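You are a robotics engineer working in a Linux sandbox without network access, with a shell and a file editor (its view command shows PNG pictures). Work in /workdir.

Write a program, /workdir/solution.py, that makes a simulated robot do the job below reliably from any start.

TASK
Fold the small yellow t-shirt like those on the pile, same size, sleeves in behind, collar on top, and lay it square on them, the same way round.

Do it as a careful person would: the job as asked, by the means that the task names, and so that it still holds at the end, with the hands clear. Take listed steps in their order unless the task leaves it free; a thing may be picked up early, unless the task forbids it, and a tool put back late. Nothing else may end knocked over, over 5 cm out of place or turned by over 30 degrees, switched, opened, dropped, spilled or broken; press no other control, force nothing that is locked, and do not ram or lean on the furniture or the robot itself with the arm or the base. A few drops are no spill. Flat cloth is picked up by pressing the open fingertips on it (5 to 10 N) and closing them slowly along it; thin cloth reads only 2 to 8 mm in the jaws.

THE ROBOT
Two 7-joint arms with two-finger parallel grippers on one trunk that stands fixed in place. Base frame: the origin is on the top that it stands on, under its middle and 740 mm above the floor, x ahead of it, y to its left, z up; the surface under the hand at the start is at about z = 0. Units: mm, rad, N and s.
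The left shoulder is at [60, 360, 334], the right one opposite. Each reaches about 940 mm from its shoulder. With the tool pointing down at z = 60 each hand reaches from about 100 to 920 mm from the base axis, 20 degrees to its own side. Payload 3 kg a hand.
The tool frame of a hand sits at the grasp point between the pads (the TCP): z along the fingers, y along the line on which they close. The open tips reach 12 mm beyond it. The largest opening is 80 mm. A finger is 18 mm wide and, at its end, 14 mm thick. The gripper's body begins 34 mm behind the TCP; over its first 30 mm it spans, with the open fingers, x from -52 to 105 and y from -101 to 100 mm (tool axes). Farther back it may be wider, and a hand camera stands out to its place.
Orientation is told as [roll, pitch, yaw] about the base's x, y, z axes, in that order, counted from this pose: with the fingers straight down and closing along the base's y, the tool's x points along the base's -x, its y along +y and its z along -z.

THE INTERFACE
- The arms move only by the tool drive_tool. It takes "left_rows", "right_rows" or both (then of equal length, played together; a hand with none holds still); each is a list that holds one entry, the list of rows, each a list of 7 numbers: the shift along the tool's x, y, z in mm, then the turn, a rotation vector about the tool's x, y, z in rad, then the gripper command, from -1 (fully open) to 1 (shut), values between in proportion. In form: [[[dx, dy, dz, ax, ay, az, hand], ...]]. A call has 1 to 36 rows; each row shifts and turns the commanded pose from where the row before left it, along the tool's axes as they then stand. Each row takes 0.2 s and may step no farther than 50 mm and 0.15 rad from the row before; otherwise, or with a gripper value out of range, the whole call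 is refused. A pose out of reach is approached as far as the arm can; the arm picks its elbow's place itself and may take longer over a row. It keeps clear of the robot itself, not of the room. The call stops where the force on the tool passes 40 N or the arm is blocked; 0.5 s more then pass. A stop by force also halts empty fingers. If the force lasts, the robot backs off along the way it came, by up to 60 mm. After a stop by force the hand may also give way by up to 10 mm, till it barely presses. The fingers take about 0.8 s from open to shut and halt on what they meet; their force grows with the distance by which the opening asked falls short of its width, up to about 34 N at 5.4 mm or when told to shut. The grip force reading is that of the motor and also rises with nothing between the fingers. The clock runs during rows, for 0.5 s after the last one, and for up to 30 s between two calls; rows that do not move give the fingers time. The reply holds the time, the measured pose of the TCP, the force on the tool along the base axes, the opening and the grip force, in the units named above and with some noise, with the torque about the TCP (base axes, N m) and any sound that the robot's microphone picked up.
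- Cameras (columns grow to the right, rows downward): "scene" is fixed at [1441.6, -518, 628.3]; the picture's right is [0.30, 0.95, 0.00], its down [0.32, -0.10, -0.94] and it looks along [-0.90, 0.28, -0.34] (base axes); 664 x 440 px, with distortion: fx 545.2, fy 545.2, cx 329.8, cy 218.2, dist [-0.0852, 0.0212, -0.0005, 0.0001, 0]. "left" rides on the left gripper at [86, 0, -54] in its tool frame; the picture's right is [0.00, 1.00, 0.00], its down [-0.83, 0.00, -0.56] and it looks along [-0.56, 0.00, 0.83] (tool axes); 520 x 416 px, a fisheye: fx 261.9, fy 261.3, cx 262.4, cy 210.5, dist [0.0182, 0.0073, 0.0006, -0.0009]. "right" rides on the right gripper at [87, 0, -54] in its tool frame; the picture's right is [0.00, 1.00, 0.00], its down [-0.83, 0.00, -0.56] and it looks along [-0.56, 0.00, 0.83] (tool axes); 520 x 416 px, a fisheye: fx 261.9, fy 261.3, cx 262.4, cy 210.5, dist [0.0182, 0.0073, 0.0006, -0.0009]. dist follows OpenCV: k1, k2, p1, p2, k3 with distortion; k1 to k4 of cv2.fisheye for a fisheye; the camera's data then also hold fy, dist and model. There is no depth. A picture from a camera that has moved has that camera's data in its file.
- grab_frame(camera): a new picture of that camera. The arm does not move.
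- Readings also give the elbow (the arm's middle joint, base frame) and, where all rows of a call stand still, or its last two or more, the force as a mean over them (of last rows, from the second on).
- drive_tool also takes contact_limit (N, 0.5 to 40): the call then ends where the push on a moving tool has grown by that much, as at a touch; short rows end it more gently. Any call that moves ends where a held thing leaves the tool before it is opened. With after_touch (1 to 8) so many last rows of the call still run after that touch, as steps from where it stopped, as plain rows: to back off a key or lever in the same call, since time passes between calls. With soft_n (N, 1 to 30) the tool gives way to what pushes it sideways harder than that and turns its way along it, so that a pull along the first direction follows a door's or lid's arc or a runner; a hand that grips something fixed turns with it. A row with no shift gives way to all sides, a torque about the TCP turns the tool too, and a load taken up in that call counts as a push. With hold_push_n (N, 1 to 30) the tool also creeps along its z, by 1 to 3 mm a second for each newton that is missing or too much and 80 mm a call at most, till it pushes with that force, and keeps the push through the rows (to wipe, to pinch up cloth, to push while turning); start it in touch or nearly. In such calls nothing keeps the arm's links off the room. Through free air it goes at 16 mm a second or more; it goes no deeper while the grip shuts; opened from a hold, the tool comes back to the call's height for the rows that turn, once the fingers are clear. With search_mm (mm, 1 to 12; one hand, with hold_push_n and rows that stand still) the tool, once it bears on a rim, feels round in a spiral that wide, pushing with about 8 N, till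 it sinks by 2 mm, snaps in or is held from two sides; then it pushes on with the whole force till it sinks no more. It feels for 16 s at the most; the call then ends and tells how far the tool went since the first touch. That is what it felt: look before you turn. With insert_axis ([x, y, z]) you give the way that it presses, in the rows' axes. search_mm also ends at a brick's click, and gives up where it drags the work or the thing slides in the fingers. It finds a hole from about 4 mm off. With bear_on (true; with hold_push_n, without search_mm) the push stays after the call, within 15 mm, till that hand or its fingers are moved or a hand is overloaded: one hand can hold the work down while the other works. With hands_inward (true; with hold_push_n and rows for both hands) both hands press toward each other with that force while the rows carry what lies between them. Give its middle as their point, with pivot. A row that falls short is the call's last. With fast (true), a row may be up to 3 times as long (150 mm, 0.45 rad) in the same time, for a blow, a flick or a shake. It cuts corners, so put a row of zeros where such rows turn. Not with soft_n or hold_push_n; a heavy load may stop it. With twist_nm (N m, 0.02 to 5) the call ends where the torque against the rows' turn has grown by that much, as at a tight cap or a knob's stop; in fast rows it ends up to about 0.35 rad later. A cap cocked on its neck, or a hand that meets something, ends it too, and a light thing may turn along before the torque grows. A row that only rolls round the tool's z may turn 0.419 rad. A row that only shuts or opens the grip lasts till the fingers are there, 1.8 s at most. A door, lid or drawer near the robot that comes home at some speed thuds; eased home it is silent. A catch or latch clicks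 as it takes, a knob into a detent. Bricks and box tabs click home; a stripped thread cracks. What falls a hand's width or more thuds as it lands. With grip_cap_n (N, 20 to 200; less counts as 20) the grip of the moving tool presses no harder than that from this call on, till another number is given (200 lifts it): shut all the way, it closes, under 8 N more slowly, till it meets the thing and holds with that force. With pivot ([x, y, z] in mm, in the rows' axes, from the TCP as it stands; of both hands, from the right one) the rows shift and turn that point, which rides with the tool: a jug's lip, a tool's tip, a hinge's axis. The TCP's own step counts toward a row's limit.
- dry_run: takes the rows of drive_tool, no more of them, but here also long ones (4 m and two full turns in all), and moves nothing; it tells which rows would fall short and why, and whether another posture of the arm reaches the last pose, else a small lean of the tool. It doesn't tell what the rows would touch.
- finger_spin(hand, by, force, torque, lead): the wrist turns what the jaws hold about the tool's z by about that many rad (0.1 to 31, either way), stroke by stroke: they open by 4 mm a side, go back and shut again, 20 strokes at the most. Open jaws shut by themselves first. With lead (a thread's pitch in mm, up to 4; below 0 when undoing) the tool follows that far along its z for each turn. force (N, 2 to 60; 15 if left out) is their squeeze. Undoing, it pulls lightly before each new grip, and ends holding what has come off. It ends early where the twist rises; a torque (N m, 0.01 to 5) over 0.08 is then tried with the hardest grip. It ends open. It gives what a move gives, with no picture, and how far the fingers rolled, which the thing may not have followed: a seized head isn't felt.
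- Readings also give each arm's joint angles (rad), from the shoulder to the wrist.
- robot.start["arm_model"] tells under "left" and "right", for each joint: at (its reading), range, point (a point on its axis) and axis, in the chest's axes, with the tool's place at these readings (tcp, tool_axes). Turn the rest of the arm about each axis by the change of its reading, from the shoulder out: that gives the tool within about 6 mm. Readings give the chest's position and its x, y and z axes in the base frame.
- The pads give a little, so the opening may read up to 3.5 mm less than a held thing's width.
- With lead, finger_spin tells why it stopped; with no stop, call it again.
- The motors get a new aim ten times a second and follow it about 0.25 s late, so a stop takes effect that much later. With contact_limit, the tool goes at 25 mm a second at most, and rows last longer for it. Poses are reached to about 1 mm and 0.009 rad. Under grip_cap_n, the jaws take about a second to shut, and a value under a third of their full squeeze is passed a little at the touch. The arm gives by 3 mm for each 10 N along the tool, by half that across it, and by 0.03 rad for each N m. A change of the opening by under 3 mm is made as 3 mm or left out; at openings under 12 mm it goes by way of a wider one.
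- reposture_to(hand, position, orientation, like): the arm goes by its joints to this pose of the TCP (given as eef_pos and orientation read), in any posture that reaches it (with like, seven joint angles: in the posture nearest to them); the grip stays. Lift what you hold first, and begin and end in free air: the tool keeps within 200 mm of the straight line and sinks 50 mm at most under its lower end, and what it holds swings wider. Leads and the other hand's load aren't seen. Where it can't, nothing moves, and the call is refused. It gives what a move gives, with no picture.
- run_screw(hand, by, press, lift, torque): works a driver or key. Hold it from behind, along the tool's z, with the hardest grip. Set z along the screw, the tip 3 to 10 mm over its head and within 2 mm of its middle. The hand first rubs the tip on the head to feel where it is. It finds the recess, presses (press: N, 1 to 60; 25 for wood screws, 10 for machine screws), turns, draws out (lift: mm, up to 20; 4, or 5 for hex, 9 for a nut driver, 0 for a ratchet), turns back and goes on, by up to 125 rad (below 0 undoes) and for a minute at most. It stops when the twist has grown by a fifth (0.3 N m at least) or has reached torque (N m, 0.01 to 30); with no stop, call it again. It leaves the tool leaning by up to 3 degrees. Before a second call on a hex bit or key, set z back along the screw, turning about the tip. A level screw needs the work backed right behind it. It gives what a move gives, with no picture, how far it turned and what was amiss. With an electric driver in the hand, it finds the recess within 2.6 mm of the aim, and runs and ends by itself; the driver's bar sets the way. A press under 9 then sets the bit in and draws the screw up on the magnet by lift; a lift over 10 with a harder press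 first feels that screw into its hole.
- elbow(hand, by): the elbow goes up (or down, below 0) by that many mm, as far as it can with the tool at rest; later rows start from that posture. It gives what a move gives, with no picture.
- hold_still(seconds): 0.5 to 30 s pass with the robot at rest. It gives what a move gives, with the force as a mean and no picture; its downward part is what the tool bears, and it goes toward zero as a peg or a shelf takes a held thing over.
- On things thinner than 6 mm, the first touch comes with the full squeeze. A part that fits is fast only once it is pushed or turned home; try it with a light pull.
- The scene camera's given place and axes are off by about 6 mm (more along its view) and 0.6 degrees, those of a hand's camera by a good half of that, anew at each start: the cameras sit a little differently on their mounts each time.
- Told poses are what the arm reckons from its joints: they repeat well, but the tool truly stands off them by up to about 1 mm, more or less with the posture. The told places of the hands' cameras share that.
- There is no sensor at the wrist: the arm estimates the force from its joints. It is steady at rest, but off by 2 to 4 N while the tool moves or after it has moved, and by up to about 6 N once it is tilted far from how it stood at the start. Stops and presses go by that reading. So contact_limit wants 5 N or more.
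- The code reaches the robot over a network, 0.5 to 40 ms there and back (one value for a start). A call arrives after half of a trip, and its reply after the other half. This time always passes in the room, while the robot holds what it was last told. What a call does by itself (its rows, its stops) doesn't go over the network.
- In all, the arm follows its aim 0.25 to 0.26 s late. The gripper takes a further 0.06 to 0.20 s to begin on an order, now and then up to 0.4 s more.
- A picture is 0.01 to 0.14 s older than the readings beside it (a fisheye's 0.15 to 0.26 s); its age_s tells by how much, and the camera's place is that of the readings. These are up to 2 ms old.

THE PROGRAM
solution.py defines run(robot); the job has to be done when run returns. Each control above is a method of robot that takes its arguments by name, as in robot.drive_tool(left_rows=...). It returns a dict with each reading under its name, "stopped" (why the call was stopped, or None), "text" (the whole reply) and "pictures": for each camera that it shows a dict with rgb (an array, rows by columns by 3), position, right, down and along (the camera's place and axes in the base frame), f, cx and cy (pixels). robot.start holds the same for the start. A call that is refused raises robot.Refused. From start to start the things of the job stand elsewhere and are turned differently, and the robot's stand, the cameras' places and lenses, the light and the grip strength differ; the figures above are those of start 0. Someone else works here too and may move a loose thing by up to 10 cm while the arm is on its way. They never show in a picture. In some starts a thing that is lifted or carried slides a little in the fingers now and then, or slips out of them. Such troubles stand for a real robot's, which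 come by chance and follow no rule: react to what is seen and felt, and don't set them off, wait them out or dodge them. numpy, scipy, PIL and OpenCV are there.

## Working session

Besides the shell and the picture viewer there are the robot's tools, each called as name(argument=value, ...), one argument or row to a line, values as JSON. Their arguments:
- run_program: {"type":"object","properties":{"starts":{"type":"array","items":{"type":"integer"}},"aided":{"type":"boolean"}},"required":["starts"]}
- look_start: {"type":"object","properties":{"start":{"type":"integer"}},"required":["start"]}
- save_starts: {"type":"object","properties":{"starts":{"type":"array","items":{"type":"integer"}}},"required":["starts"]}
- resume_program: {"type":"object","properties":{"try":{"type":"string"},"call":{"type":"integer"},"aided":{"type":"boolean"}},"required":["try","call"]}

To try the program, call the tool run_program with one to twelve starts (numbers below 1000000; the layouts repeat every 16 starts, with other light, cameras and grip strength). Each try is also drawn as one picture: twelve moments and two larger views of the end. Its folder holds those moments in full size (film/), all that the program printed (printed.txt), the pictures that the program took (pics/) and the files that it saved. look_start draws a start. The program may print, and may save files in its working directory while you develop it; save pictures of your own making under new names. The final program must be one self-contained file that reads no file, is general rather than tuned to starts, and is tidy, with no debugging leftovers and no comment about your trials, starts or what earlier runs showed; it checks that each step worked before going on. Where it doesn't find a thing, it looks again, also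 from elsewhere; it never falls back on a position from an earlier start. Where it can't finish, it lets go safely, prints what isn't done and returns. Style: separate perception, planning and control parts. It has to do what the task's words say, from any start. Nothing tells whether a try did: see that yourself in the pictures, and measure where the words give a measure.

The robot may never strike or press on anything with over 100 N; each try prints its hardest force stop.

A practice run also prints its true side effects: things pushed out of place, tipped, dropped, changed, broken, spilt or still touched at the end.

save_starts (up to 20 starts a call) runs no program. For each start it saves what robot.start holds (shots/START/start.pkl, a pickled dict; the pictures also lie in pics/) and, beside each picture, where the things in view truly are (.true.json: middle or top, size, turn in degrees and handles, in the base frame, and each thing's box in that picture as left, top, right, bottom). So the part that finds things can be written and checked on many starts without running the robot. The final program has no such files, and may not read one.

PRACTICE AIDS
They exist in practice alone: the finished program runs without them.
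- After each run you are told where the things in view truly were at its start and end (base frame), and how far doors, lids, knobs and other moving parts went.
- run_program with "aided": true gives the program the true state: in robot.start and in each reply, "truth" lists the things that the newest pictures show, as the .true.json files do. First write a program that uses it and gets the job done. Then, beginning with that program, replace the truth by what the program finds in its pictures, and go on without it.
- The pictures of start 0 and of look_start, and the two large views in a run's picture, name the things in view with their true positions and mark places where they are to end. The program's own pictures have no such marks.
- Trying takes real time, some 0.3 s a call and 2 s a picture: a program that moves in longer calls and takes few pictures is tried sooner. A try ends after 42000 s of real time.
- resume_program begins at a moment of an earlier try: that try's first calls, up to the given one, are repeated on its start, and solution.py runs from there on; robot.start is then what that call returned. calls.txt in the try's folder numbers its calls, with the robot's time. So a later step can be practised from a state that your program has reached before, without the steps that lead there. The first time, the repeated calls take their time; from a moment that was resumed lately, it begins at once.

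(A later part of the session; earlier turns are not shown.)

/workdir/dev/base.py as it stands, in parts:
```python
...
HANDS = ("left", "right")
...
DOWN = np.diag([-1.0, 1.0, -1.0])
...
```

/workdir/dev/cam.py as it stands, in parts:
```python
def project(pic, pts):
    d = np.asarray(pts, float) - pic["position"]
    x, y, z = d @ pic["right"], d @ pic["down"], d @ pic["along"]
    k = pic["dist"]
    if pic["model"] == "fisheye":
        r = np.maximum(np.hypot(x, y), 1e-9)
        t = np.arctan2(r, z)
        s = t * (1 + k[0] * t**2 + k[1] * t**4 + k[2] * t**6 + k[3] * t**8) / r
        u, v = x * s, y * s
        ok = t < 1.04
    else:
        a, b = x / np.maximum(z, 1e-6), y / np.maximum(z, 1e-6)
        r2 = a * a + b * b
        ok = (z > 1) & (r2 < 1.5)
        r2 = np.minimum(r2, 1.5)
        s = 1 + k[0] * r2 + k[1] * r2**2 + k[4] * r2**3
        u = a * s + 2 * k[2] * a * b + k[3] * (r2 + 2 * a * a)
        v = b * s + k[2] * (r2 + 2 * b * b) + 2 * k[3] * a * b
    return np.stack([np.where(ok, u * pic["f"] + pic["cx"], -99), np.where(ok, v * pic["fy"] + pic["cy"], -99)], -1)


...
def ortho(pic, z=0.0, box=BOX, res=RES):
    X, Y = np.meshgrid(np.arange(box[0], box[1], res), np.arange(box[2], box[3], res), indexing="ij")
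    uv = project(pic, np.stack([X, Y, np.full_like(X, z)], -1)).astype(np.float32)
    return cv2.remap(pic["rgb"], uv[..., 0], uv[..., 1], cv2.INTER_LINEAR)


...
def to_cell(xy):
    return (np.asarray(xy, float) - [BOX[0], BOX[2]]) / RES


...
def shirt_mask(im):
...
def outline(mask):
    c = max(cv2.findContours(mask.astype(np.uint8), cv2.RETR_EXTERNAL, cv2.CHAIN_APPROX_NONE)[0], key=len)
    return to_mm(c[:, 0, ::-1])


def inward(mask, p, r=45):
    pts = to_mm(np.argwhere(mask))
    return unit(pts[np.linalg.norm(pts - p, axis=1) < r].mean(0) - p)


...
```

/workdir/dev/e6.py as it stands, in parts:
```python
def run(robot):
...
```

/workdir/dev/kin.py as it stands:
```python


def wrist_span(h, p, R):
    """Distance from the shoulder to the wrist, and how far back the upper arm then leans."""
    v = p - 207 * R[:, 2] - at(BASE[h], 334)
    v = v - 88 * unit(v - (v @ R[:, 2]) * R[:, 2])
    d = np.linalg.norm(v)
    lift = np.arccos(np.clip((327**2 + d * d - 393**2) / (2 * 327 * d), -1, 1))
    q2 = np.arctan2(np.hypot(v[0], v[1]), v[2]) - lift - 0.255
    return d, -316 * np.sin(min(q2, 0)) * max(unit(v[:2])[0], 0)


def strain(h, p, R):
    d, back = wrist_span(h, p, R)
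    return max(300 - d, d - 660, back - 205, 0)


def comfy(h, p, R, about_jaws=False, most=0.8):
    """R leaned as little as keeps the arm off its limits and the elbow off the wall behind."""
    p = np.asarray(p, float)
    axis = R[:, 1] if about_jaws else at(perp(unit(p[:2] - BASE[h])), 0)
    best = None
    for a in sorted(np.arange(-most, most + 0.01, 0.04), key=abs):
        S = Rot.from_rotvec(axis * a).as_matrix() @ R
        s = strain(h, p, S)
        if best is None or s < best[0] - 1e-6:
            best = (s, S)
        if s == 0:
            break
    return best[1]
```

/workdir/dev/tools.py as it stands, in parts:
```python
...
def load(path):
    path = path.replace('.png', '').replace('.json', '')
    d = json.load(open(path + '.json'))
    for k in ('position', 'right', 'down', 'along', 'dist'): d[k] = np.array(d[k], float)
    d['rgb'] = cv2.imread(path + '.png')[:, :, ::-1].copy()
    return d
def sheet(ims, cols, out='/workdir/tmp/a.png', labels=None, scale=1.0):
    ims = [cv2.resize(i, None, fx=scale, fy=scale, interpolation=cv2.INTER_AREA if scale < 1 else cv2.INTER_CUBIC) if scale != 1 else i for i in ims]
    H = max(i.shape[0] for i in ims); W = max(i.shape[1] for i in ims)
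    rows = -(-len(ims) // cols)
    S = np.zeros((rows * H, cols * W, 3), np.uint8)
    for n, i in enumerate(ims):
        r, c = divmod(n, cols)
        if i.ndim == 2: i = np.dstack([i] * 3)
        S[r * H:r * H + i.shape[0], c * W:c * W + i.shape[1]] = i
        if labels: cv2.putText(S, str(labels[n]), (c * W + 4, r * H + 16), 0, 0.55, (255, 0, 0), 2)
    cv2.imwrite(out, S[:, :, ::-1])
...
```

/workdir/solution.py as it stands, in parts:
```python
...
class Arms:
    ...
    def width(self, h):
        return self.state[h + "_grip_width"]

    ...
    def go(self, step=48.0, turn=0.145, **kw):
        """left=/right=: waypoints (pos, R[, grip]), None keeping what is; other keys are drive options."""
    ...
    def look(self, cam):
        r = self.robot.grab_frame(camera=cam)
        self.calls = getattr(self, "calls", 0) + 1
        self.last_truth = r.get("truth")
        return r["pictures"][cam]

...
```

run_program(
  starts=[15,6,11,1],
)

```text
start 15: the program ran to its end; ended at 27 s after 15 calls; force stops 0; side effects: none; picture: runs/008_start15/film.png
truly, at the start (base frame, mm): small yellow t-shirt middle [297.0, 238.0, 22.0], its own corners (two of the hem, then the upper outer ends) [[352.0, 239.0, 3.0], [291.0, 234.0, 2.0], [291.0, 308.0, 1.0], [291.0, 115.0, 2.0]], the middle of its top edge [241.0, 224.0, 2.0], 22% lying open; folded white t-shirt middle [238.0, 542.0, 31.0], turned 98.0 degrees; folded red t-shirt middle [224.0, 543.0, 10.0], turned 95.0 degrees
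truly, at the end (base frame, mm): small yellow t-shirt middle [297.0, 238.0, 22.0], its own corners (two of the hem, then the upper outer ends) [[352.0, 239.0, 3.0], [291.0, 234.0, 2.0], [291.0, 308.0, 1.0], [291.0, 115.0, 2.0]], the middle of its top edge [241.0, 224.0, 2.0], 22% lying open
r [400, -470, 400] tilt 0.00 span [384. 179.] ok err 2 [0.2, -0.7, -0.4, 2.5, -0.3, 1.3, -0.1] [-78, -421, 624] t 4.4
   !! t=5.9 right off 1 None [ 250.7 -469.   330.2] elbow [-151.9, -415.0, 576.0] [0.073, -0.953, -0.501, 2.737, -0.278, 1.651, -0.138]
r [250, -470, 330] tilt 0.36 span [305. 203.] ok err 1 [0.1, -1.0, -0.5, 2.7, -0.3, 1.7, -0.1] [-152, -415, 576] t 5.9
r [250, -470, 40] tilt 0.72 span [301.  -0.] ok err 1 [0.3, 0.3, -0.7, 2.7, 0.3, 0.9, -0.8] [231, -363, 612] t 8.1
r [200, -470, 40] tilt 0.80 span [279.  -0.] ok err 1 [0.2, 0.3, -0.7, 2.8, 0.3, 0.9, -0.9] [228, -382, 613] t 9.8
r [400, -470, 40] tilt 0.12 span [305.  -0.] ok err 1 [0.4, 0.3, -0.6, 2.7, 0.5, 0.3, -0.7] [223, -343, 616] t 11.7
r [400, -360, 120] tilt 0.24 span [304.  17.] ok err 1 [0.7, -0.1, -0.7, 2.8, -0.1, 0.7, 0.1] [125, -377, 654] t 13.0
r [250, -360, 120] tilt 0.80 span [277.  22.] ok err 1 [0.7, -0.1, -0.7, 2.8, -0.1, 1.2, 0.1] [120, -380, 654] t 14.6
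r [250, -360, 40] tilt 0.80 span [290.  -0.] ok err 1 [0.8, 0.3, -0.6, 2.8, 0.3, 0.9, -0.2] [213, -284, 612] t 15.5
r [200, -360, 40] tilt 0.80 span [243.  -0.] ok err 1 [0.8, 0.2, -0.7, 2.9, 0.3, 0.8, -0.2] [195, -298, 625] t 16.4
r [200, -250, 40] tilt 0.80 span [279.  -0.] ok err 1 [1.2, 0.3, -0.4, 2.8, 0.2, 0.9, 0.5] [151, -232, 620] t 18.0
r [150, -150, 40] tilt 0.68 span [300.  -0.] ok err 3 [1.5, 0.2, -0.3, 2.8, 0.1, 0.8, 1.1] [94, -214, 624] t 19.3
r [360, -360, 620] tilt 0.00 span [537. 195.] ok err 1 [1.1, -0.9, -0.5, 1.9, -0.4, 2.0, 0.6] [9, -555, 591] t 22.7
r [360, -360, 400] tilt 0.20 span [383. 201.] ok err 1 [1.1, -1.0, -0.7, 2.5, -0.5, 1.7, 0.6] [-9, -595, 550] t 24.6
r [360, -360, 40] tilt 0.40 span [307.  -0.] ok err 1 [1.7, -0.7, -2.0, 2.7, -1.0, 0.9, 0.7] [173, -580, 547] t 26.7

start 6: the program ran to its end; ended at 27 s after 15 calls; force stops 3, the hardest at 53 N; side effects: none; picture: runs/008_start6/film.png
truly, at the start (base frame, mm): small yellow t-shirt middle [280.0, 208.0, 22.0], its own corners (two of the hem, then the upper outer ends) [[330.0, 232.0, 3.0], [276.0, 202.0, 2.0], [247.0, 270.0, 1.0], [326.0, 94.0, 2.0]], the middle of its top edge [235.0, 172.0, 2.0], 22% lying open; folded white t-shirt middle [299.0, 481.0, 31.0], turned 85.0 degrees; folded red t-shirt middle [289.0, 494.0, 10.0], turned 82.0 degrees
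truly, at the end (base frame, mm): small yellow t-shirt middle [280.0, 208.0, 22.0], its own corners (two of the hem, then the upper outer ends) [[330.0, 232.0, 3.0], [276.0, 202.0, 2.0], [247.0, 270.0, 1.0], [326.0, 94.0, 2.0]], the middle of its top edge [235.0, 172.0, 2.0], 22% lying open; folded white t-shirt middle [299.0, 481.0, 31.0], turned 85.0 degrees
w [-162.0, -486.0, 537.0] [0.311, -1.089, -0.679, 2.724, -0.407, 1.726, -1.518]
r [250, -470, 330] tilt 0.36 span [305. 203.] ok err 1 [0.3, -1.1, -0.7, 2.7, -0.4, 1.7, -1.5] [-162, -486, 537] t 7.1
r [250, -470, 40] tilt 0.72 span [301.  -0.] ok err 3 [1.4, -0.5, -2.1, 2.7, -0.6, 1.0, -1.7] [101, -559, 590] t 9.3
r [200, -470, 40] tilt 0.80 span [279.  -0.] ok err 6 [1.3, -0.5, -2.1, 2.8, -0.6, 1.0, -1.8] [69, -556, 595] t 10.2
r [400, -470, 40] tilt 0.12 span [305.  -0.] ok err 1 [1.7, -0.4, -2.2, 2.7, -0.9, 0.5, -1.2] [152, -531, 596] t 11.9
r [400, -360, 120] tilt 0.24 span [304.  17.] ok err 0 [1.4, -0.3, -1.5, 2.7, -0.5, 0.8, -1.2] [122, -467, 636] t 13.2
r [250, -360, 120] tilt 0.80 span [277.  22.] ok err 0 [1.3, -0.4, -1.5, 2.8, -0.3, 1.2, -1.3] [117, -479, 633] t 14.7
   !! t=16.0 right off 8 stopped in row 2 (right hand): the force on the tool passed its limit at 46 N (the readings are from after the stop); the commanded pose is now the measured one [ 251.9 -360.5   47.6] elbow [191.3, -512.9, 590.9] [1.922, -0.497, -2.128, 2.766, -0.539, 1.059, -1.141]
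r [250, -360, 40] tilt 0.80 span [290.  -0.] STOP err 8 [1.9, -0.5, -2.1, 2.8, -0.5, 1.1, -1.1] [191, -513, 591] t 16.0
   !! t=16.9 right off 38 stopped in row 2 (right hand): the force on the tool passed its limit at 53 N (the readings are from after the stop); the commanded pose is now the measured one [ 237.3 -360.9   47.2] elbow [181.2, -509.0, 597.9] [1.874, -0.464, -2.098, 2.824, -0.555, 1.009, -1.14]
r [200, -360, 40] tilt 0.80 span [243.  -0.] STOP err 38 [1.9, -0.5, -2.1, 2.8, -0.6, 1.0, -1.1] [181, -509, 598] t 16.9
   !! t=18.2 right off 56 stopped in row 4 (right hand): the force on the tool passed its limit at 42 N (the readings are from after the stop); the commanded pose is now the measured one [ 222.5 -301.    46. ] elbow [226.0, -457.0, 598.2] [2.229, -0.466, -2.089, 2.836, -0.593, 1.009, -0.71]
r [200, -250, 40] tilt 0.80 span [279.  -0.] STOP err 56 [2.2, -0.5, -2.1, 2.8, -0.6, 1.0, -0.7] [226, -457, 598] t 18.2
r [150, -150, 40] tilt 0.68 span [300.  -0.] ok err 1 [2.9, -0.8, -2.0, 2.7, -0.9, 1.2, 0.3] [324, -356, 526] t 19.7
r [360, -360, 620] tilt 0.00 span [537. 195.] ok err 2 [1.7, -1.2, -0.5, 1.8, -0.7, 2.3, -0.6] [142, -614, 522] t 23.0
r [360, -360, 400] tilt 0.20 span [383. 201.] ok err 2 [1.5, -1.4, -0.8, 2.4, -0.7, 2.0, -0.6] [100, -670, 430] t 24.8
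r [360, -360, 40] tilt 0.40 span [307.  -0.] ok err 1 [1.5, -1.4, -1.8, 2.6, -1.4, 1.6, -0.7] [112, -681, 363] t 26.9

start 11: the program ran to its end; ended at 22 s after 11 calls; force stops 0; side effects: none; picture: runs/008_start11/film.png
truly, at the start (base frame, mm): small yellow t-shirt middle [302.0, 200.0, 22.0], its own corners (two of the hem, then the upper outer ends) [[342.0, 238.0, 3.0], [300.0, 193.0, 2.0], [251.0, 248.0, 1.0], [381.0, 105.0, 2.0]], the middle of its top edge [270.0, 152.0, 2.0], 22% lying open; folded white t-shirt middle [349.0, 407.0, 31.0], turned 86.0 degrees; folded red t-shirt middle [339.0, 420.0, 10.0], turned 83.0 degrees
truly, at the end (base frame, mm): small yellow t-shirt middle [302.0, 200.0, 22.0], its own corners (two of the hem, then the upper outer ends) [[342.0, 238.0, 3.0], [300.0, 193.0, 2.0], [251.0, 248.0, 1.0], [381.0, 105.0, 2.0]], the middle of its top edge [270.0, 152.0, 2.0], 22% lying open; folded white t-shirt middle [349.0, 407.0, 31.0], turned 86.0 degrees; folded red t-shirt middle [339.0, 420.0, 10.0], turned 83.0 degrees
r [400, -470, 400] tilt 0.00 span [384. 179.] ok err 1 [0.6, -0.9, -0.7, 2.5, -0.5, 1.4, -1.4] [-77, -509, 590] t 6.2
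r [330, -470, 90] tilt 0.80 span [304.  -0.] ok err 2 [0.9, -0.8, -1.9, 2.7, -0.4, 0.9, -2.0] [-40, -605, 525] t 9.2
r [250, -470, 90] tilt 0.80 span [255.  -0.] ok err 0 [0.5, -0.8, -1.8, 2.9, -0.5, 0.9, -2.2] [-98, -550, 548] t 10.9
r [250, -470, 40] tilt 0.80 span [269.  -0.] ok err 1 [0.8, -0.8, -2.1, 2.8, -0.6, 0.8, -2.2] [-68, -592, 525] t 11.8
r [200, -470, 40] tilt 0.80 span [246.  -0.] ok err 1 [0.6, -0.7, -2.1, 2.9, -0.6, 0.8, -2.3] [-93, -557, 545] t 12.8
r [400, -470, 40] tilt 0.28 span [303.  -0.] ok err 1 [1.5, -0.6, -2.2, 2.7, -0.7, 0.4, -1.6] [116, -573, 575] t 14.7
r [400, -400, 40] tilt 0.56 span [302.  -0.] ok err 1 [1.4, -0.8, -2.1, 2.7, -0.6, 0.4, -1.7] [98, -621, 526] t 15.8
r [300, -400, 40] tilt 0.80 span [252.  -0.] ok err 1 [1.0, -0.9, -2.1, 2.9, -0.6, 0.6, -1.9] [-20, -628, 502] t 17.1
r [250, -400, 40] tilt 0.80 span [219.  -0.] ok err 0 [1.0, -0.7, -2.1, 3.0, -0.4, 0.5, -2.2] [-13, -589, 555] t 18.5
   !! t=21.9 right off 52 None [ 259.5 -393.    39.1] elbow [158.1, -399.3, 643.0] [2.527, -0.077, -2.841, 3.032, 1.176, 0.517, -3.049]
r [300, -360, 40] tilt 0.80 span [232.  -0.] ok err 52 [2.5, -0.1, -2.8, 3.0, 1.2, 0.5, -3.0] [158, -399, 643] t 21.9

start 1: the program ran to its end; ended at 24 s after 13 calls; force stops 0; side effects: none; picture: runs/008_start1/film.png
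truly, at the start (base frame, mm): small yellow t-shirt middle [283.0, 193.0, 22.0], its own corners (two of the hem, then the upper outer ends) [[338.0, 201.0, 3.0], [278.0, 189.0, 2.0], [269.0, 262.0, 1.0], [293.0, 70.0, 2.0]], the middle of its top edge [229.0, 173.0, 2.0], 22% lying open; folded white t-shirt middle [324.0, 456.0, 31.0], turned 86.0 degrees; folded red t-shirt middle [314.0, 468.0, 10.0], turned 83.0 degrees
truly, at the end (base frame, mm): small yellow t-shirt middle [283.0, 193.0, 22.0], its own corners (two of the hem, then the upper outer ends) [[338.0, 201.0, 3.0], [278.0, 189.0, 2.0], [269.0, 262.0, 1.0], [293.0, 70.0, 2.0]], the middle of its top edge [229.0, 173.0, 2.0], 22% lying open
l [400, 0, 400] tilt 0.00 span [490.  43.] ok err 1 [0.3, -0.2, 0.4, 2.1, 0.1, 1.2, -0.8] [51, 326, 659] t 10.7
l [300, -250, 420] tilt 0.00 span [639.  -0.] ok err 1 [0.7, 0.4, 0.7, 1.4, -0.2, 1.4, -0.2] [167, 211, 604] t 12.4
l [300, -350, 420] tilt 0.32 span [653.  -0.] ok err 1 [0.8, 0.5, 0.6, 1.3, -0.4, 1.1, -0.1] [178, 176, 577] t 13.7
l [400, -420, 420] tilt 0.80 span [662.  -0.] ok err 2 [0.8, 0.7, 0.5, 1.3, -0.5, 0.5, -0.1] [210, 151, 535] t 15.2
l [300, -420, 100] tilt 0.40 span [659.  -0.] ok err 2 [1.0, 1.0, 0.4, 1.3, -0.6, 0.5, 0.0] [209, 86, 429] t 17.3
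   !! t=18.2 left off 42 None [ 272.8 -446.9   66.6] elbow [192.1, 68.1, 396.0] [1.077, 1.133, 0.276, 1.241, -0.709, 0.206, 0.204]
l [250, -470, 40] tilt 0.80 span [676.  -0.] ok err 42 [1.1, 1.1, 0.3, 1.2, -0.7, 0.2, 0.2] [192, 68, 396] t 18.2
l [450, -400, 40] tilt 0.80 span [679.  -0.] ok err 2 [1.0, 1.3, 0.1, 1.1, -0.8, 0.0, 0.1] [241, 88, 340] t 20.3
   !! t=23.0 left off 69 None [ 264.2 -325.9   39.4] elbow [219.1, 97.9, 446.0] [0.899, 0.993, 0.492, 1.433, -0.553, 0.853, -0.007]
l [200, -300, 40] tilt 0.00 span [593.  -0.] ok err 69 [0.9, 1.0, 0.5, 1.4, -0.6, 0.9, -0.0] [219, 98, 446] t 23.0
   !! t=23.7 left off 236 None [ 261.1 -323.1   40. ] elbow [218.8, 98.9, 448.9] [0.895, 0.981, 0.492, 1.456, -0.553, 0.845, 0.0]
l [100, -150, 40] tilt 0.00 span [432.  -0.] ok err 236 [0.9, 1.0, 0.5, 1.5, -0.6, 0.8, 0.0] [219, 99, 449] t 23.7
   !! t=24.4 left off 350 None [ 260.3 -322.    40.9] elbow [218.9, 100.0, 451.0] [0.894, 0.976, 0.494, 1.463, -0.553, 0.843, 0.002]
l [100, -150, 300] tilt 0.00 span [458.   2.] ok err 350 [0.9, 1.0, 0.5, 1.5, -0.6, 0.8, 0.0] [219, 100, 451] t 24.4
left hand would fall short: row 2 (row 2: the arm is stretched; short by 356.0 mm and 0.0 rad; no clear posture reaches the last pose from here)
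```

```bash
cd /workdir && cat > dev/iksim.py <<'EOF'
exec(open('/workdir/dev/tools.py').read()); exec(open('/workdir/dev/kin.py').read())
def rotm(a, t):
    K = np.array([[0,-a[2],a[1]],[a[2],0,-a[0]],[-a[1],a[0],0]])
    return np.eye(3) + np.sin(t)*K + (1-np.cos(t))*K@K
class Chain:
    def __init__(s, m):
        s.q0=np.array(m['at']); s.P=np.array(m['point'])+[0,0,334]; s.A=np.array(m['axis']); s.A/=np.linalg.norm(s.A,axis=1)[:,None]
        s.tcp=np.array(m['tcp'])+[0,0,334]; s.R=Rot.from_matrix(np.array(m['tool_axes']).T).as_matrix(); s.lim=np.array(m['range'])
    def fk(s,q):
        R=np.eye(3); t=np.zeros(3); P=[];A=[]
        for i in range(7):
            P.append(R@s.P[i]+t); A.append(R@s.A[i])
            M=rotm(s.A[i],q[i]-s.q0[i]); t=t+R@(s.P[i]-M@s.P[i]); R=R@M
        P=np.array(P);A=np.array(A);p=R@s.tcp+t
        return p,R@s.R,np.vstack([np.cross(A,p-P).T/1000,A.T]),P
    def step(s,q,p,R,rest=None,k=0,lam=1e-4):
        for it in range(4):
            x,S,J,P=s.fk(q)
            e=np.r_[(p-x)/1000,Rot.from_matrix(R@S.T).as_rotvec()]
            Ji=J.T@np.linalg.inv(J@J.T+lam*np.eye(6))
            dq=Ji@e
            if k and it==0: dq+=(np.eye(7)-Ji@J)@(k*(rest-q))
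            q=np.clip(q+dq,s.lim[:,0],s.lim[:,1])
        return q
class Fake:
    def __init__(s,sid,k=0,mode='start'):
        s.start=pickle.load(open(f'/workdir/shots/{sid}/start.pkl','rb')); s.st=dict(s.start)
        s.C={h:Chain(s.start['arm_model'][h]) for h in HANDS}; s.q={h:s.C[h].q0.copy() for h in HANDS}
        s.cmd={h:s.C[h].fk(s.q[h])[:2] for h in HANDS}; s.k=k; s.mode=mode
    def drive_tool(s,**kw):
        for h in HANDS:
            p,R=s.cmd[h]; C=s.C[h]
            rest={'start':C.q0,'mid':C.lim.mean(1),'call':s.q[h].copy()}[s.mode]
            for r in kw.get(h+'_rows',[[]])[0]:
                r=np.array(r)
                for f in (.5,1): s.q[h]=C.step(s.q[h],p+R@r[:3]*f,R@Rot.from_rotvec(r[3:6]*f).as_matrix(),rest,s.k)
                p,R=p+R@r[:3],R@Rot.from_rotvec(r[3:6]).as_matrix()
            s.cmd[h]=(p,R); x,S,J,P=C.fk(s.q[h])
            s.st.update({h+'_eef_pos':x.tolist(),h+'_orientation':Rot.from_matrix(S@DOWN).as_euler('xyz').tolist(),h+'_joint angles':s.q[h].round(2).tolist(),h+'_elbow':P[3].round().tolist()})
        return dict(s.st)
EOF
python3 - <<'EOF'
exec(open('/workdir/dev/iksim.py').read()); exec(open('/workdir/dev/dbg.py').read()); exec(open('/workdir/dev/e6.py').read())
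import io,contextlib,re
for sid in (15,6,11):
    real=[eval(re.findall(r'\[[^\]]*\]',l)[2]) for l in open(f'runs/008_start{sid}/printed.txt') if l.startswith('r [')]
    for k,mode in [(0,'start'),(0.01,'start'),(0.03,'start'),(0.01,'mid'),(0.03,'mid'),(0.1,'mid'),(0.1,'call')]:
        f=io.StringIO()
        with contextlib.redirect_stdout(f): run(Fake(sid,k,mode))
        sim=[eval(re.findall(r'\[[^\]]*\]',l)[2]) for l in f.getvalue().split('\n') if l.startswith('r [')]
        print(sid,k,mode,np.abs(np.array(real)-np.array(sim)).max(1).round(1))
EOF
```

```text
15 0 start [0.1 0.1 0.1 0.1 0.1 0.1 0.1 0.1 0.1 0.1 0.1 0.1 0.1 0.1]
15 0.01 start [0.1 0.1 0.1 0.  0.1 0.1 0.1 0.2 0.2 0.3 0.3 0.3 0.4 1.4]
15 0.03 start [0.1 0.1 0.1 0.1 0.2 0.3 0.3 0.4 0.5 0.5 0.5 0.6 0.7 1.6]
15 0.01 mid [0.1 0.1 0.2 0.2 0.3 0.3 0.3 0.4 0.4 0.5 0.5 0.6 0.7 1.7]
15 0.03 mid [0.2 0.3 0.5 0.4 0.5 0.5 0.6 0.7 0.7 0.7 0.7 1.  1.1 2. ]
15 0.1 mid [0.4 0.4 0.6 0.6 0.5 0.6 0.7 0.8 0.8 0.7 0.7 1.2 1.3 2.1]
15 0.1 call [0.1 0.1 0.1 0.1 0.2 0.2 0.2 0.3 0.3 0.3 0.3 0.3 0.3 1.5]
6 0 start [0.  0.  0.1 0.1 0.1 0.1 0.1 0.1 0.1 0.4 0.1 0.1 0.1 0.3]
6 0.01 start [0.  0.  0.1 0.1 0.2 0.2 0.2 0.1 0.1 0.4 0.1 0.1 0.1 0.3]
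6 0.03 start [0.1 0.1 0.1 0.2 0.3 0.3 0.2 0.2 0.2 0.4 0.  0.4 0.4 0.9]
6 0.01 mid [0.1 0.1 1.3 1.3 1.6 0.8 0.9 1.6 1.6 1.9 2.  1.  0.9 1.7]
6 0.03 mid [0.3 0.3 1.5 1.6 1.9 1.3 1.3 2.  2.  2.3 2.4 1.4 1.3 1.6]
6 0.1 mid [0.4 0.3 1.7 1.8 2.2 1.6 1.5 2.1 2.1 2.4 2.5 1.5 1.3 1.7]
6 0.1 call [0.1 0.1 0.3 0.3 0.4 0.5 0.4 0.3 0.3 0.5 0.  0.3 0.3 0.3]
11 0 start [0.  0.  0.1 0.  0.  0.  0.1 0.  0.2 3. ]
11 0.01 start [0.  0.1 0.1 0.1 0.1 0.2 0.2 0.2 0.4 3. ]
11 0.03 start [0.  0.1 0.1 0.1 0.1 0.4 0.4 0.3 0.6 3.1]
11 0.01 mid [0.2 0.6 0.7 0.6 0.5 0.5 0.4 0.4 0.1 2. ]
11 0.03 mid [0.4 1.2 1.1 1.5 1.4 1.9 2.  1.9 1.9 2.8]
11 0.1 mid [0.5 1.4 1.3 1.7 1.7 2.2 2.2 2.1 2.  2.9]
11 0.1 call [0.1 0.3 0.2 0.2 0.2 0.4 0.4 0.3 0.5 3.1]
```

```bash
mkdir -p /workdir/src && cd /workdir && cat > src/10_geometry.py <<'EOF'
import numpy as np
import cv2
from scipy import ndimage
from scipy.spatial.transform import Rotation

HANDS = ("left", "right")
OTHER = {"left": "right", "right": "left"}
SHOULDER = {"left": np.array([60.0, 360.0, 334.0]), "right": np.array([60.0, -360.0, 334.0])}
DOWN = np.diag([-1.0, 1.0, -1.0])


class Trouble(Exception):
    """A step did not go as planned."""


# ---------------------------------------------------------------- geometry

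def norm(v):
    return np.linalg.norm(v, axis=-1)


def unit(v):
    v = np.asarray(v, float)
    return v / np.maximum(norm(v), 1e-9)[..., None]


def perp(v):
    return np.array([-v[1], v[0]])


def heading(angle):
    return np.array([np.cos(angle), np.sin(angle)])


def angle_of(v):
    return np.arctan2(v[1], v[0])


def wrap(angle, period=2 * np.pi):
    return (angle + period / 2) % period - period / 2


def at(xy, z):
    return np.array([xy[0], xy[1], z], float)


def rpy(roll=0.0, pitch=0.0, yaw=0.0):
    return Rotation.from_euler("xyz", [roll, pitch, yaw]).as_matrix() @ DOWN


def turn_about(axis, angle):
    x, y, z = axis
    k = np.array([[0, -z, y], [z, 0, -x], [-y, x, 0]])
    return np.eye(3) + np.sin(angle) * k + (1 - np.cos(angle)) * k @ k


def turn_between(a, b):
    """Rotation vector, in the axes of frame a, that leads to frame b."""
    return Rotation.from_matrix(a.T @ b).as_rotvec()
EOF
cat > src/35_kinematics.py <<'EOF'


# ---------------------------------------------------------------- planning: arm postures

ELBOW_LIMIT = -138.0        # the wall stands close behind the shoulders
HAND_BODY = np.array([[x, y, z] for x in (-32, 32) for y in (-101, 101) for z in (-38, -95)]
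                     + [[108, 0, -40], [-54, 0, -34]], float)
LEANS = np.array([(a, b) for a in np.arange(-0.8, 0.81, 0.05) for b in np.arange(-0.8, 0.81, 0.05)])
LEAN_TURNS = Rotation.from_euler("XY", LEANS).as_matrix()


def lean_costs(hand, pos, frame):
    """Cost of each lean of the hand: a cramped or stretched arm, the elbow near the wall,
    the hand's body near the table or an arm's foot, and fingertips that are not level."""
    frames = frame @ LEAN_TURNS
    along = frames[:, :, 2]
    wrist = pos - 207 * along - SHOULDER[hand]
    wrist -= 88 * unit(wrist - (wrist * along).sum(1, keepdims=True) * along)
    span = norm(wrist)
    rise = np.arccos(np.clip((327**2 + span**2 - 393**2) / (2 * 327 * span), -1, 1))
    upper_arm = np.arctan2(norm(wrist[:, :2]), wrist[:, 2]) - rise
    elbow_x = SHOULDER[hand][0] + 327 * np.sin(upper_arm) * unit(wrist[:, :2])[:, 0]
    strain = np.maximum.reduce([290 - span, 1.5 * (span - 650), -85 - elbow_x, np.zeros_like(span)])
    body = pos + np.einsum("nij,kj->nki", frames, HAND_BODY)
    touch = np.maximum(14 - body[:, :, 2].min(1), 0)
    for foot in SHOULDER.values():
        touch += np.maximum(125 - norm(body[:, :, :2] - foot[:2]).min(1), 0) / 3
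    level = 1 + 60 * np.exp(-(max(pos[2] - 30, 0) / 45) ** 2)
    return level * LEANS[:, 0] ** 2 + LEANS[:, 1] ** 2 + (strain / 40) ** 2 + (touch / 6) ** 2


def leaned(hand, pos, frame):
    cost = lean_costs(hand, pos, frame)
    best = LEANS[np.argmin(cost)]
    weight = np.exp((cost.min() - cost) / 0.01) * (norm(LEANS - best) < 0.16)
    return frame @ Rotation.from_euler("XY", weight @ LEANS / weight.sum()).as_matrix()


def middle_yaw(hand, xy):
    return angle_of(np.asarray(xy[:2]) - SHOULDER[hand][:2]) + (0.4 if hand == "right" else -0.4)


def hand_yaw(hand, xy, closing):
    """Of the two yaws that close the fingers along a line, the one nearer the middle of the wrist's range."""
    middle = middle_yaw(hand, xy)
    return middle + wrap(angle_of(closing) - np.pi / 2 - middle, np.pi)


class Chain:
    """One arm's kinematics, to foresee where its elbow will go."""

    def __init__(self, model, chest):
        self.rest = np.array(model["at"])
        self.points = np.array(model["point"]) + chest
        self.axes = unit(model["axis"])
        self.tcp = np.array(model["tcp"]) + chest
        self.frame = Rotation.from_matrix(np.array(model["tool_axes"]).T).as_matrix()
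        self.range = np.array(model["range"])

    def forward(self, joints):
        turn, shift = np.eye(3), np.zeros(3)
        points, axes = np.zeros((7, 3)), np.zeros((7, 3))
        for i in range(7):
            points[i], axes[i] = turn @ self.points[i] + shift, turn @ self.axes[i]
            step = turn_about(self.axes[i], joints[i] - self.rest[i])
            shift = shift + turn @ (self.points[i] - step @ self.points[i])
            turn = turn @ step
        return turn @ self.tcp + shift, turn @ self.frame, points, axes

    def follow(self, joints, poses):
        """The elbow's places along a list of poses, with the least joint motion."""
        joints, elbows = np.array(joints), []
        for pos, frame, _ in poses:
            for share in (0.5, 1.0, 1.0):
                p, f, points, axes = self.forward(joints)
                jac = np.vstack([np.cross(axes, p - points).T / 1000, axes.T])
                error = share * np.r_[(pos - p) / 1000, f @ turn_between(f, frame)]
                joints = joints + jac.T @ np.linalg.solve(jac @ jac.T + 1e-4 * np.eye(6), error)
                joints = np.clip(joints, self.range[:, 0], self.range[:, 1])
            elbows.append(points[3])
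        return np.array(elbows)
EOF
cat > src/40_control.py <<'EOF'


# ---------------------------------------------------------------- control

MAX_ROWS, MAX_STEP, MAX_TURN = 36, 49.0, 0.146
SHUT, OPEN = 0.0, 80.0


class Arms:
    """Moves the hands through waypoints in the base frame."""

    def __init__(self, robot):
        self.robot = robot
        self.state = dict(robot.start)
        chest = np.array(self.state["chest position"])
        self.chain = {h: Chain(robot.start["arm_model"][h], chest) for h in HANDS}
        self.aim, self.yaw, self.gap = {}, {}, {}
        for hand in HANDS:
            self.gap[hand] = SHUT if self.state[hand + "_grasp_force"] > 10 else self.width(hand)
            self.take_reading(hand)
        self.pitch = {h: 0.0 for h in HANDS}

    def pos(self, hand):
        return np.array(self.state[hand + "_eef_pos"], float)

    def width(self, hand):
        return self.state[hand + "_grip_width"]

    def force(self, hand):
        return np.array(self.state[hand + "_ft_force"], float)

    def take_reading(self, hand):
        frame = rpy(*self.state[hand + "_orientation"])
        self.aim[hand] = (self.pos(hand), frame)
        near = self.yaw.get(hand, middle_yaw(hand, self.pos(hand)))
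        self.yaw[hand] = near + wrap(angle_of(frame[:2, 1]) - np.pi / 2 - near)

    def picture(self, camera):
        return self.robot.grab_frame(camera=camera)["pictures"][camera]

    def move(self, ways, speed=240.0, **options):
        """ways: for each hand the same number of waypoints, dicts of pos, yaw, pitch and gap;
        what is left out stays. The hands lean by themselves where their arms need it."""
        now = {h: np.r_[self.aim[h][0], self.yaw[h], self.pitch[h]] for h in ways}
        gaps = dict(self.gap)
        poses = {h: [] for h in ways}
        for points in zip(*ways.values()):
            goal = {h: np.r_[w.get("pos", now[h][:3]), w.get("yaw", now[h][3]), w.get("pitch", now[h][4])]
                    for h, w in zip(ways, points)}
            step = min(0.2 * points[0].get("speed", speed), MAX_STEP)
            count = max(max(norm(goal[h][:3] - now[h][:3]) / step, norm(goal[h][3:] - now[h][3:]) / 0.135)
                        for h in ways)
            count = max(int(np.ceil(count - 1e-6)), 1)
            for hand, way in zip(ways, points):
                gaps[hand] = way.get("gap", gaps[hand])
                for v in np.linspace(now[hand], goal[hand], count + 1)[1:]:
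                    poses[hand].append((v[:3], leaned(hand, v[:3], rpy(0, v[4], v[3])), gaps[hand]))
            now = goal
        for hand in ways:
            self.yaw[hand], self.pitch[hand] = now[hand][3:]
        return self.play(self.subdivided(poses), **options)

    def subdivided(self, poses):
        """Adds rows where a change of lean would turn a hand too fast."""
        last = {h: self.aim[h] for h in poses}
        out = {h: [] for h in poses}
        for row in zip(*poses.values()):
            turns = [turn_between(last[h][1], pose[1]) for h, pose in zip(poses, row)]
            count = max(int(np.ceil(max(norm(t) for t in turns) / MAX_TURN)), 1)
            for hand, (pos, frame, gap), turn in zip(poses, row, turns):
                p, f = last[hand]
                for share in np.arange(1, count + 1) / count:
                    out[hand].append((p + (pos - p) * share, f @ Rotation.from_rotvec(turn * share).as_matrix(), gap))
                last[hand] = (pos, frame)
        return out

    def play(self, poses, **options):
        """Plays the rows; pauses to raise an elbow that would otherwise swing to the wall."""
        raised = set()
        while any(poses.values()):
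            count, risky = min(MAX_ROWS, len(next(iter(poses.values())))), None
            for hand in poses:
                elbows = self.chain[hand].follow(self.state[hand + "_joint angles"], poses[hand][:count])
                bad = np.flatnonzero(elbows[:, 0] < min(ELBOW_LIMIT, self.state[hand + "_elbow"][0] - 3))
                if len(bad):
                    count, risky = bad[0], hand
            if count:
                raised.clear()
                if not self.drive({h: p[:count] for h, p in poses.items()}, **options):
                    return False
                poses = {h: p[count:] for h, p in poses.items()}
            if risky in raised:
                self.take_reading(risky)
                raise Trouble("the %s elbow would meet the wall" % risky)
            if risky:
                self.state.update(self.robot.elbow(hand=risky, by=250))
                raised.add(risky)
        return True

    def drive(self, poses, **options):
        rows = {}
        for hand, sequence in poses.items():
            p, f = self.aim[hand]
            listed = []
            for pos, frame, gap in sequence:
                grip = np.clip(1 - gap / 40, -1, 1)
                listed.append([float(v) for v in (*(f.T @ (pos - p)), *turn_between(f, frame), grip)])
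                p, f = pos, frame
            rows[hand + "_rows"] = [listed]
            self.aim[hand], self.gap[hand] = (p, f), gap
        self.state.update(self.robot.drive_tool(**rows, **options))
        arrived = not self.state["stopped"]
        for hand in poses:
            short = norm(self.aim[hand][0] - self.pos(hand)) > 8
            if short or self.state["stopped"] or "hold_push_n" in options:
                self.take_reading(hand)
            arrived &= not short
        return arrived

    def stay(self, hands, gaps, **options):
        """Holds the hands still for one row for each opening given."""
        return self.drive({h: [(*self.aim[h], self.gap[h] if g is None else g) for g in gaps] for h in hands}, **options)

    def straighten(self, hand):
        """Brings an arm whose joints have drifted back to the posture with its elbow on top."""
        joints = self.state[hand + "_joint angles"]
        if abs(joints[2]) < 0.9:
            return
        side = 1 if hand == "right" else -1
        pos = self.pos(hand)
        bearing = angle_of(pos[:2] - SHOULDER[hand][:2])
        like = [side * bearing, -0.4, 0, joints[3], 0, 1.4, side * (bearing - self.yaw[hand])]
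        try:
            self.state.update(self.robot.reposture_to(
                hand=hand, position=pos.tolist(), orientation=self.state[hand + "_orientation"],
                like=[float(v) for v in like]))
        except self.robot.Refused:
            return
        self.take_reading(hand)
EOF
cat > dev/dbg.py <<'EOF'


import time, pickle, os
T0 = time.time()
LAST = {"truth": None, "calls": 0, "corners": None, "shot": 0}
MODEL = '''MODELHERE'''


class Spy:
    def __init__(self, robot):
        self._r = robot
        self.Refused = robot.Refused
        self.start = dict(robot.start)
        if "arm_model" not in self.start:
            import json
            self.start["arm_model"] = json.loads(MODEL)

    def __getattr__(self, name):
        f = getattr(self._r, name)

        def call(**kw):
            r = f(**kw)
            LAST["calls"] += 1
            if "time_s" in r:
                LAST["t"] = r["time_s"]
            if name == "grab_frame":
                LAST["truth"] = r.get("truth")
            if name in ("elbow", "reposture_to"):
                h = kw["hand"]
                print("   ~", name, h, "t", r["time_s"], np.round(r[h + "_joint angles"], 1).tolist(), flush=True)
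            if r.get("stopped") and not ("contact_limit" in kw and "as was asked" in r["stopped"]):
                print("   !! #%d" % LAST["calls"], r["stopped"][:120], r["left_eef_pos"], r["right_eef_pos"], flush=True)
            for h in HANDS:
                if h + "_elbow" in r and name == "drive_tool" and r[h + "_elbow"][0] < -145:
                    print("   !! elbow", h, r[h + "_elbow"], flush=True)
            return r
        return call


_drive = Arms.drive


def drive(self, poses, **o):
    want = {h: p[-1][0] for h, p in poses.items()}
    ok = _drive(self, poses, **o)
    if not ok and not self.state["stopped"] and not o:
        print("   !! short #%d" % LAST["calls"], {h: (want[h].round().tolist(), self.pos(h).round().tolist(), np.round(self.state[h + "_joint angles"], 1).tolist()) for h in want}, flush=True)
    return ok


Arms.drive = drive


def show(A, tag="", hands=HANDS):
    s = A.state
    print("%s #%d t=%.1f real=%.0f" % (tag, LAST["calls"], s["time_s"], time.time() - T0), *[f"{h[0]}: {np.round(s[h+'_eef_pos']).astype(int).tolist()} F{s[h+'_ft_force']} w{s[h+'_grip_width']}" for h in hands], flush=True)


def start_id(robot):
    table = {654: 0, 436: 1, 537: 2, 554: 3, 553: 4, 357: 6, 556: 8, 573: 9, 549: 10, 437: 11, 620: 12, 488: 13, 600: 14, 435: 15}
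    p = robot.start["left_eef_pos"]
    if round(p[0]) in (484, 485):
        return 5 if p[1] < 100 else 7
    return table.get(round(p[0]), 0)


def truth(A=None, cam=None, say=True):
    if cam:
        A.picture(cam)
    for t in LAST["truth"] or []:
        if "yellow" in t["name"]:
            if say:
                print("   truth", np.round(t["own_corners"]).astype(int).tolist(), "neck", np.round(t["neck"]).astype(int).tolist(), "open", t["lies_open"], "top", t["top_z"], flush=True)
            return np.array(t["own_corners"] + [t["neck"]])


def snap(im, tag, mask=None, marks=(), corners=None, lines=()):
    im = im.copy()
    if mask is not None and mask.any():
        cv2.drawContours(im, cv2.findContours(mask.astype(np.uint8), cv2.RETR_EXTERNAL, cv2.CHAIN_APPROX_NONE)[0], -1, (255, 255, 255), 1)
    cell = lambda p: tuple(int(round(v)) for v in to_cell(p[:2])[::-1])
    for p in marks:
        cv2.circle(im, cell(p), 4, (255, 0, 0), 2)
    for l in lines:
        cv2.polylines(im, [np.array([cell(p) for p in l])], True, (255, 0, 255), 1)
    if corners is not None:
        for p, n in zip(corners, ("H1", "H2", "S1", "S2", "N")):
            cv2.circle(im, cell(p), 2, (0, 0, 0), -1)
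            cv2.putText(im, n, cell(p), 0, 0.4, (0, 0, 0), 1)
    LAST["shot"] += 1
    cv2.imwrite("v%02d_%s.png" % (LAST["shot"], tag), im[:, :, ::-1])
EOF
cat > dev/build.py <<'EOF'
import sys, json, pickle
model = json.dumps(pickle.load(open('/workdir/shots/0/start.pkl', 'rb'))['arm_model'])
open('/workdir/solution.py', 'w').write(''.join(open(f).read() for f in sys.argv[1:]).replace('MODELHERE', model))
compile(open('/workdir/solution.py').read(), 's', 'exec')
EOF
cat > dev/lib7.py <<'EOF'


def W(pos=None, **k):
    if pos is not None:
        k["pos"] = np.array(pos, float)
    return k


def view(A, y, tag, h="right", park=True, x=380, z=420):
    ways = {h: [W((x, y, z), yaw=0, pitch=0.3, gap=OPEN)]}
    if park:
        o = OTHER[h]
        ways[o] = [W((400, max(360, y + 380) if o == "left" else min(-420, y - 380), 380), yaw=0, pitch=0.3, gap=OPEN)]
    A.move(ways)
    for k in ways:
        A.straighten(k)
    im = ortho(A.picture(h), 4)
    m = shirt_mask(im)
    snap(im, tag, m, corners=truth())
    return m


def pinch(A, grabs, width=44, push=False):
    A.move({h: [W(at(p, 130), yaw=hand_yaw(h, p, c), pitch=0, gap=width), W(at(p, 34))] for h, (p, c) in grabs.items()})
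    for h, (p, c) in grabs.items():
        A.move({h: [W(at(p, 8))]}, speed=25, contact_limit=6)
    show(A, "touch", grabs)
    if push:
        A.stay(grabs, [width / 2, 0, 0], hold_push_n=7)
    else:
        A.move({h: [W(A.aim[h][0] - [0, 0, 1.0]), W(gap=width / 2), W(gap=0)] for h in grabs})
    show(A, "shut", grabs)


def tip_grab(m, p, along):
    u = inward(m, p)
    return (p + u * (10 if along else 20), u if along else perp(u))


def farthest(m, p):
    c = outline(m)
    return c[np.argmax(norm(c - p[:2]))]
EOF
cat > dev/e7.py <<'EOF'


def run(robot):
    sid = start_id(robot)
    A = Arms(Spy(robot))
    var = [1, 4, 6, 11, 13, 15].index(sid)
    along = var % 2
    m = view(A, 150, "start", "left")
    c = outline(m)
    p0 = c[np.argmin(c[:, 0])] if var < 4 else c[np.argmax(c[:, 0])]
    A.move({"left": [W((400, 520, 380))]})
    pinch(A, {"right": tip_grab(m, p0, 0)})
    x = 330
    A.move({"right": [W(at(A.pos("right"), 300)), W((x, 200, 540), yaw=0.8), W((x, 200, 520)), W((x, -250, 70))]})
    m = view(A, 80, "trail1", "left", False)
    p1 = farthest(m, A.pos("right"))
    pinch(A, {"left": tip_grab(m, p1, along)})
    A.move({"right": [W(gap=50), W((x, -300, 150)), W((400, -620, 350))], "left": [W(), W(at(A.pos("left"), 150)), W((x, 0, 600), yaw=-0.8)]})
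    A.move({"left": [W((x, -220, 600))]})
    show(A, "hang", ["left"]); truth(A, "scene")
    A.move({"left": [W((x, 280, 80))]})
    m = view(A, -120, "trail2", "right", False)
    p2 = farthest(m, A.pos("left"))
    L = norm(at(p2, 0) - A.pos("left")) - 20
    print("L", L)
    pinch(A, {"right": tip_grab(m, p2, along)})
    d = (L - 40) / 2
    A.move({"left": [W((380, d, 430), yaw=0 if along else -1.57)], "right": [W((380, -d, 430), yaw=0 if along else 1.57)]})
    show(A, "up")
    f0 = A.force("right")[1] - A.force("left")[1]
    for i in range(8):
        d += 6
        A.move({"left": [W((380, d, 430))], "right": [W((380, -d, 430))]})
        show(A, "stretch")
        if A.force("right")[1] - A.force("left")[1] - f0 > 8:
            break
    truth(A, "scene"); A.picture("left")
    d -= 4
    A.move({h: [W((440, s * d, 380)), W((440, s * d, 330)), W((230, s * d, 100)), W((250, s * d, 30)), W(gap=50), W((280, s * d, 160))] for h, s in (("left", 1), ("right", -1))})
    m = view(A, 0, "diag", "right", z=480)
    show(A)
EOF
cat > dev/b.sh <<'EOF'
cd /workdir; python3 dev/build.py src/10_geometry.py dev/cam.py src/35_kinematics.py src/40_control.py dev/dbg.py dev/lib7.py "$@"; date
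EOF
cat > dev/fake.py <<'EOF'
# kinematic stand-in for the robot, to catch coding errors before a real try
import pickle, sys, os
exec(open('/workdir/solution.py').read())
class Fake:
    class Refused(Exception): pass
    def __init__(s, sid):
        s.start = pickle.load(open(f'/workdir/shots/{sid}/start.pkl', 'rb')); s.st = dict(s.start); s.sid = sid
        s.cmd = {h: (np.array(s.st[h + '_eef_pos']), rpy(*s.st[h + '_orientation'])) for h in HANDS}
    def drive_tool(s, **kw):
        for h in HANDS:
            p, R = s.cmd[h]; rows = kw.get(h + '_rows', [[]])[0]; assert len(rows) <= 36
            for r in np.array(rows):
                assert norm(r[:3]) <= 50 * (3 if kw.get('fast') else 1) and norm(r[3:6]) <= .15 * (3 if kw.get('fast') else 1)
                p, R = p + R @ r[:3], R @ Rotation.from_rotvec(r[3:6]).as_matrix()
                s.st[h + '_grip_width'] = max(4.0, 40 * (1 - r[6]))
            s.cmd[h] = p, R
            C = Chain(s.start['arm_model'][h], np.array([0, 0, 334.]))
            q = np.array(s.st[h + '_joint angles'])
            P0 = np.array(s.st[h + '_eef_pos']); R0 = rpy(*s.st[h + '_orientation']); t = turn_between(R0, R)
            for k in np.r_[np.linspace(0, 1, 40), 1, 1, 1]:
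                x, f, pts, ax = C.forward(q); J = np.vstack([np.cross(ax, x - pts).T / 1000, ax.T])
                e = np.r_[(P0 + (p - P0) * k - x) / 1000, f @ turn_between(f, R0 @ Rotation.from_rotvec(t * k).as_matrix())]
                q = q + J.T @ np.linalg.solve(J @ J.T + 1e-4 * np.eye(6), e)
            s.st.update({h + '_eef_pos': p.round(1).tolist(), h + '_orientation': Rotation.from_matrix(R @ DOWN).as_euler('xyz').tolist(), h + '_joint angles': q.tolist(), h + '_elbow': pts[3].round().tolist()})
        s.st['time_s'] = round(s.st['time_s'] + 0.5 + 0.2 * max(len(kw.get(h + '_rows', [[]])[0]) for h in HANDS), 1)
        return dict(s.st)
    def elbow(s, **k): return dict(s.st)
    def hold_still(s, **k): return dict(s.st)
    def reposture_to(s, **k): return dict(s.st)
    def grab_frame(s, camera):
        import glob, json
        f = glob.glob(f'/workdir/runs/00[45]_start{s.sid}/pics/*{camera}.png'); f = sorted(f)[-1]
        d = json.load(open(f[:-3] + 'json'))
        for k in ('position', 'right', 'down', 'along', 'dist'): d[k] = np.array(d[k], float)
        d['rgb'] = cv2.imread(f)[:, :, ::-1].copy()
        return {'pictures': {camera: d}}
os.chdir('/workdir/tmp')
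run(Fake(int(sys.argv[1])))
EOF
bash dev/b.sh dev/e7.py; time python3 dev/fake.py 4 | cut -c1-200 | tail -30
```

```text
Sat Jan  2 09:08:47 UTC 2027
touch #5 t=9.2 real=0 r: [231, 43, 8] F[0.0, 0.0, 0.0] w44.0
shut #6 t=10.3 real=0 r: [231, 43, 7] F[0.0, 0.0, 0.0] w4.0
touch #11 t=23.3 real=1 l: [314, 152, 8] F[0.0, 0.0, 0.0] w44.0
shut #12 t=24.4 real=1 l: [314, 152, 7] F[0.0, 0.0, 0.0] w4.0
hang #14 t=29.4 real=1 l: [330, -220, 600] F[0.0, 0.0, 0.0] w4.0
L 314.4368400759701
touch #20 t=40.0 real=1 r: [369, -32, 8] F[0.0, 0.0, 0.0] w44.0
shut #21 t=41.1 real=1 r: [369, -32, 7] F[0.0, 0.0, 0.0] w4.0
up #22 t=43.6 real=1 l: [380, 137, 430] F[0.0, 0.0, 0.0] w4.0 r: [380, -137, 430] F[0.0, 0.0, 0.0] w4.0
stretch #23 t=44.3 real=1 l: [380, 143, 430] F[0.0, 0.0, 0.0] w4.0 r: [380, -143, 430] F[0.0, 0.0, 0.0] w4.0
stretch #24 t=45.0 real=1 l: [380, 149, 430] F[0.0, 0.0, 0.0] w4.0 r: [380, -149, 430] F[0.0, 0.0, 0.0] w4.0
stretch #25 t=45.7 real=1 l: [380, 155, 430] F[0.0, 0.0, 0.0] w4.0 r: [380, -155, 430] F[0.0, 0.0, 0.0] w4.0
stretch #26 t=46.4 real=1 l: [380, 161, 430] F[0.0, 0.0, 0.0] w4.0 r: [380, -161, 430] F[0.0, 0.0, 0.0] w4.0
stretch #27 t=47.1 real=1 l: [380, 167, 430] F[0.0, 0.0, 0.0] w4.0 r: [380, -167, 430] F[0.0, 0.0, 0.0] w4.0
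stretch #28 t=47.8 real=1 l: [380, 173, 430] F[0.0, 0.0, 0.0] w4.0 r: [380, -173, 430] F[0.0, 0.0, 0.0] w4.0
stretch #29 t=48.5 real=1 l: [380, 179, 430] F[0.0, 0.0, 0.0] w4.0 r: [380, -179, 430] F[0.0, 0.0, 0.0] w4.0
stretch #30 t=49.2 real=1 l: [380, 185, 430] F[0.0, 0.0, 0.0] w4.0 r: [380, -185, 430] F[0.0, 0.0, 0.0] w4.0
 #35 t=56.0 real=1 l: [400, 380, 380] F[0.0, 0.0, 0.0] w80.0 r: [380, 0, 480] F[0.0, 0.0, 0.0] w80.0
real	0m1.913s
user	0m1.908s
sys	0m0.150s
```

```bash
cd /workdir && python3 - <<'EOF'
s=open('dev/dbg.py').read()
s=s.replace("T0 = time.time()\n","T0 = time.time()\nimport builtins\n\n\ndef print(*a, **k):\n    k.pop('flush', None)\n    with open('log.txt', 'a') as f:\n        builtins.print(*a, file=f, **k)\n\n\n",1)
open('dev/dbg.py','w').write(s)
EOF
bash dev/b.sh dev/e7.py
```

```text
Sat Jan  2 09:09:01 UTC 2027
```

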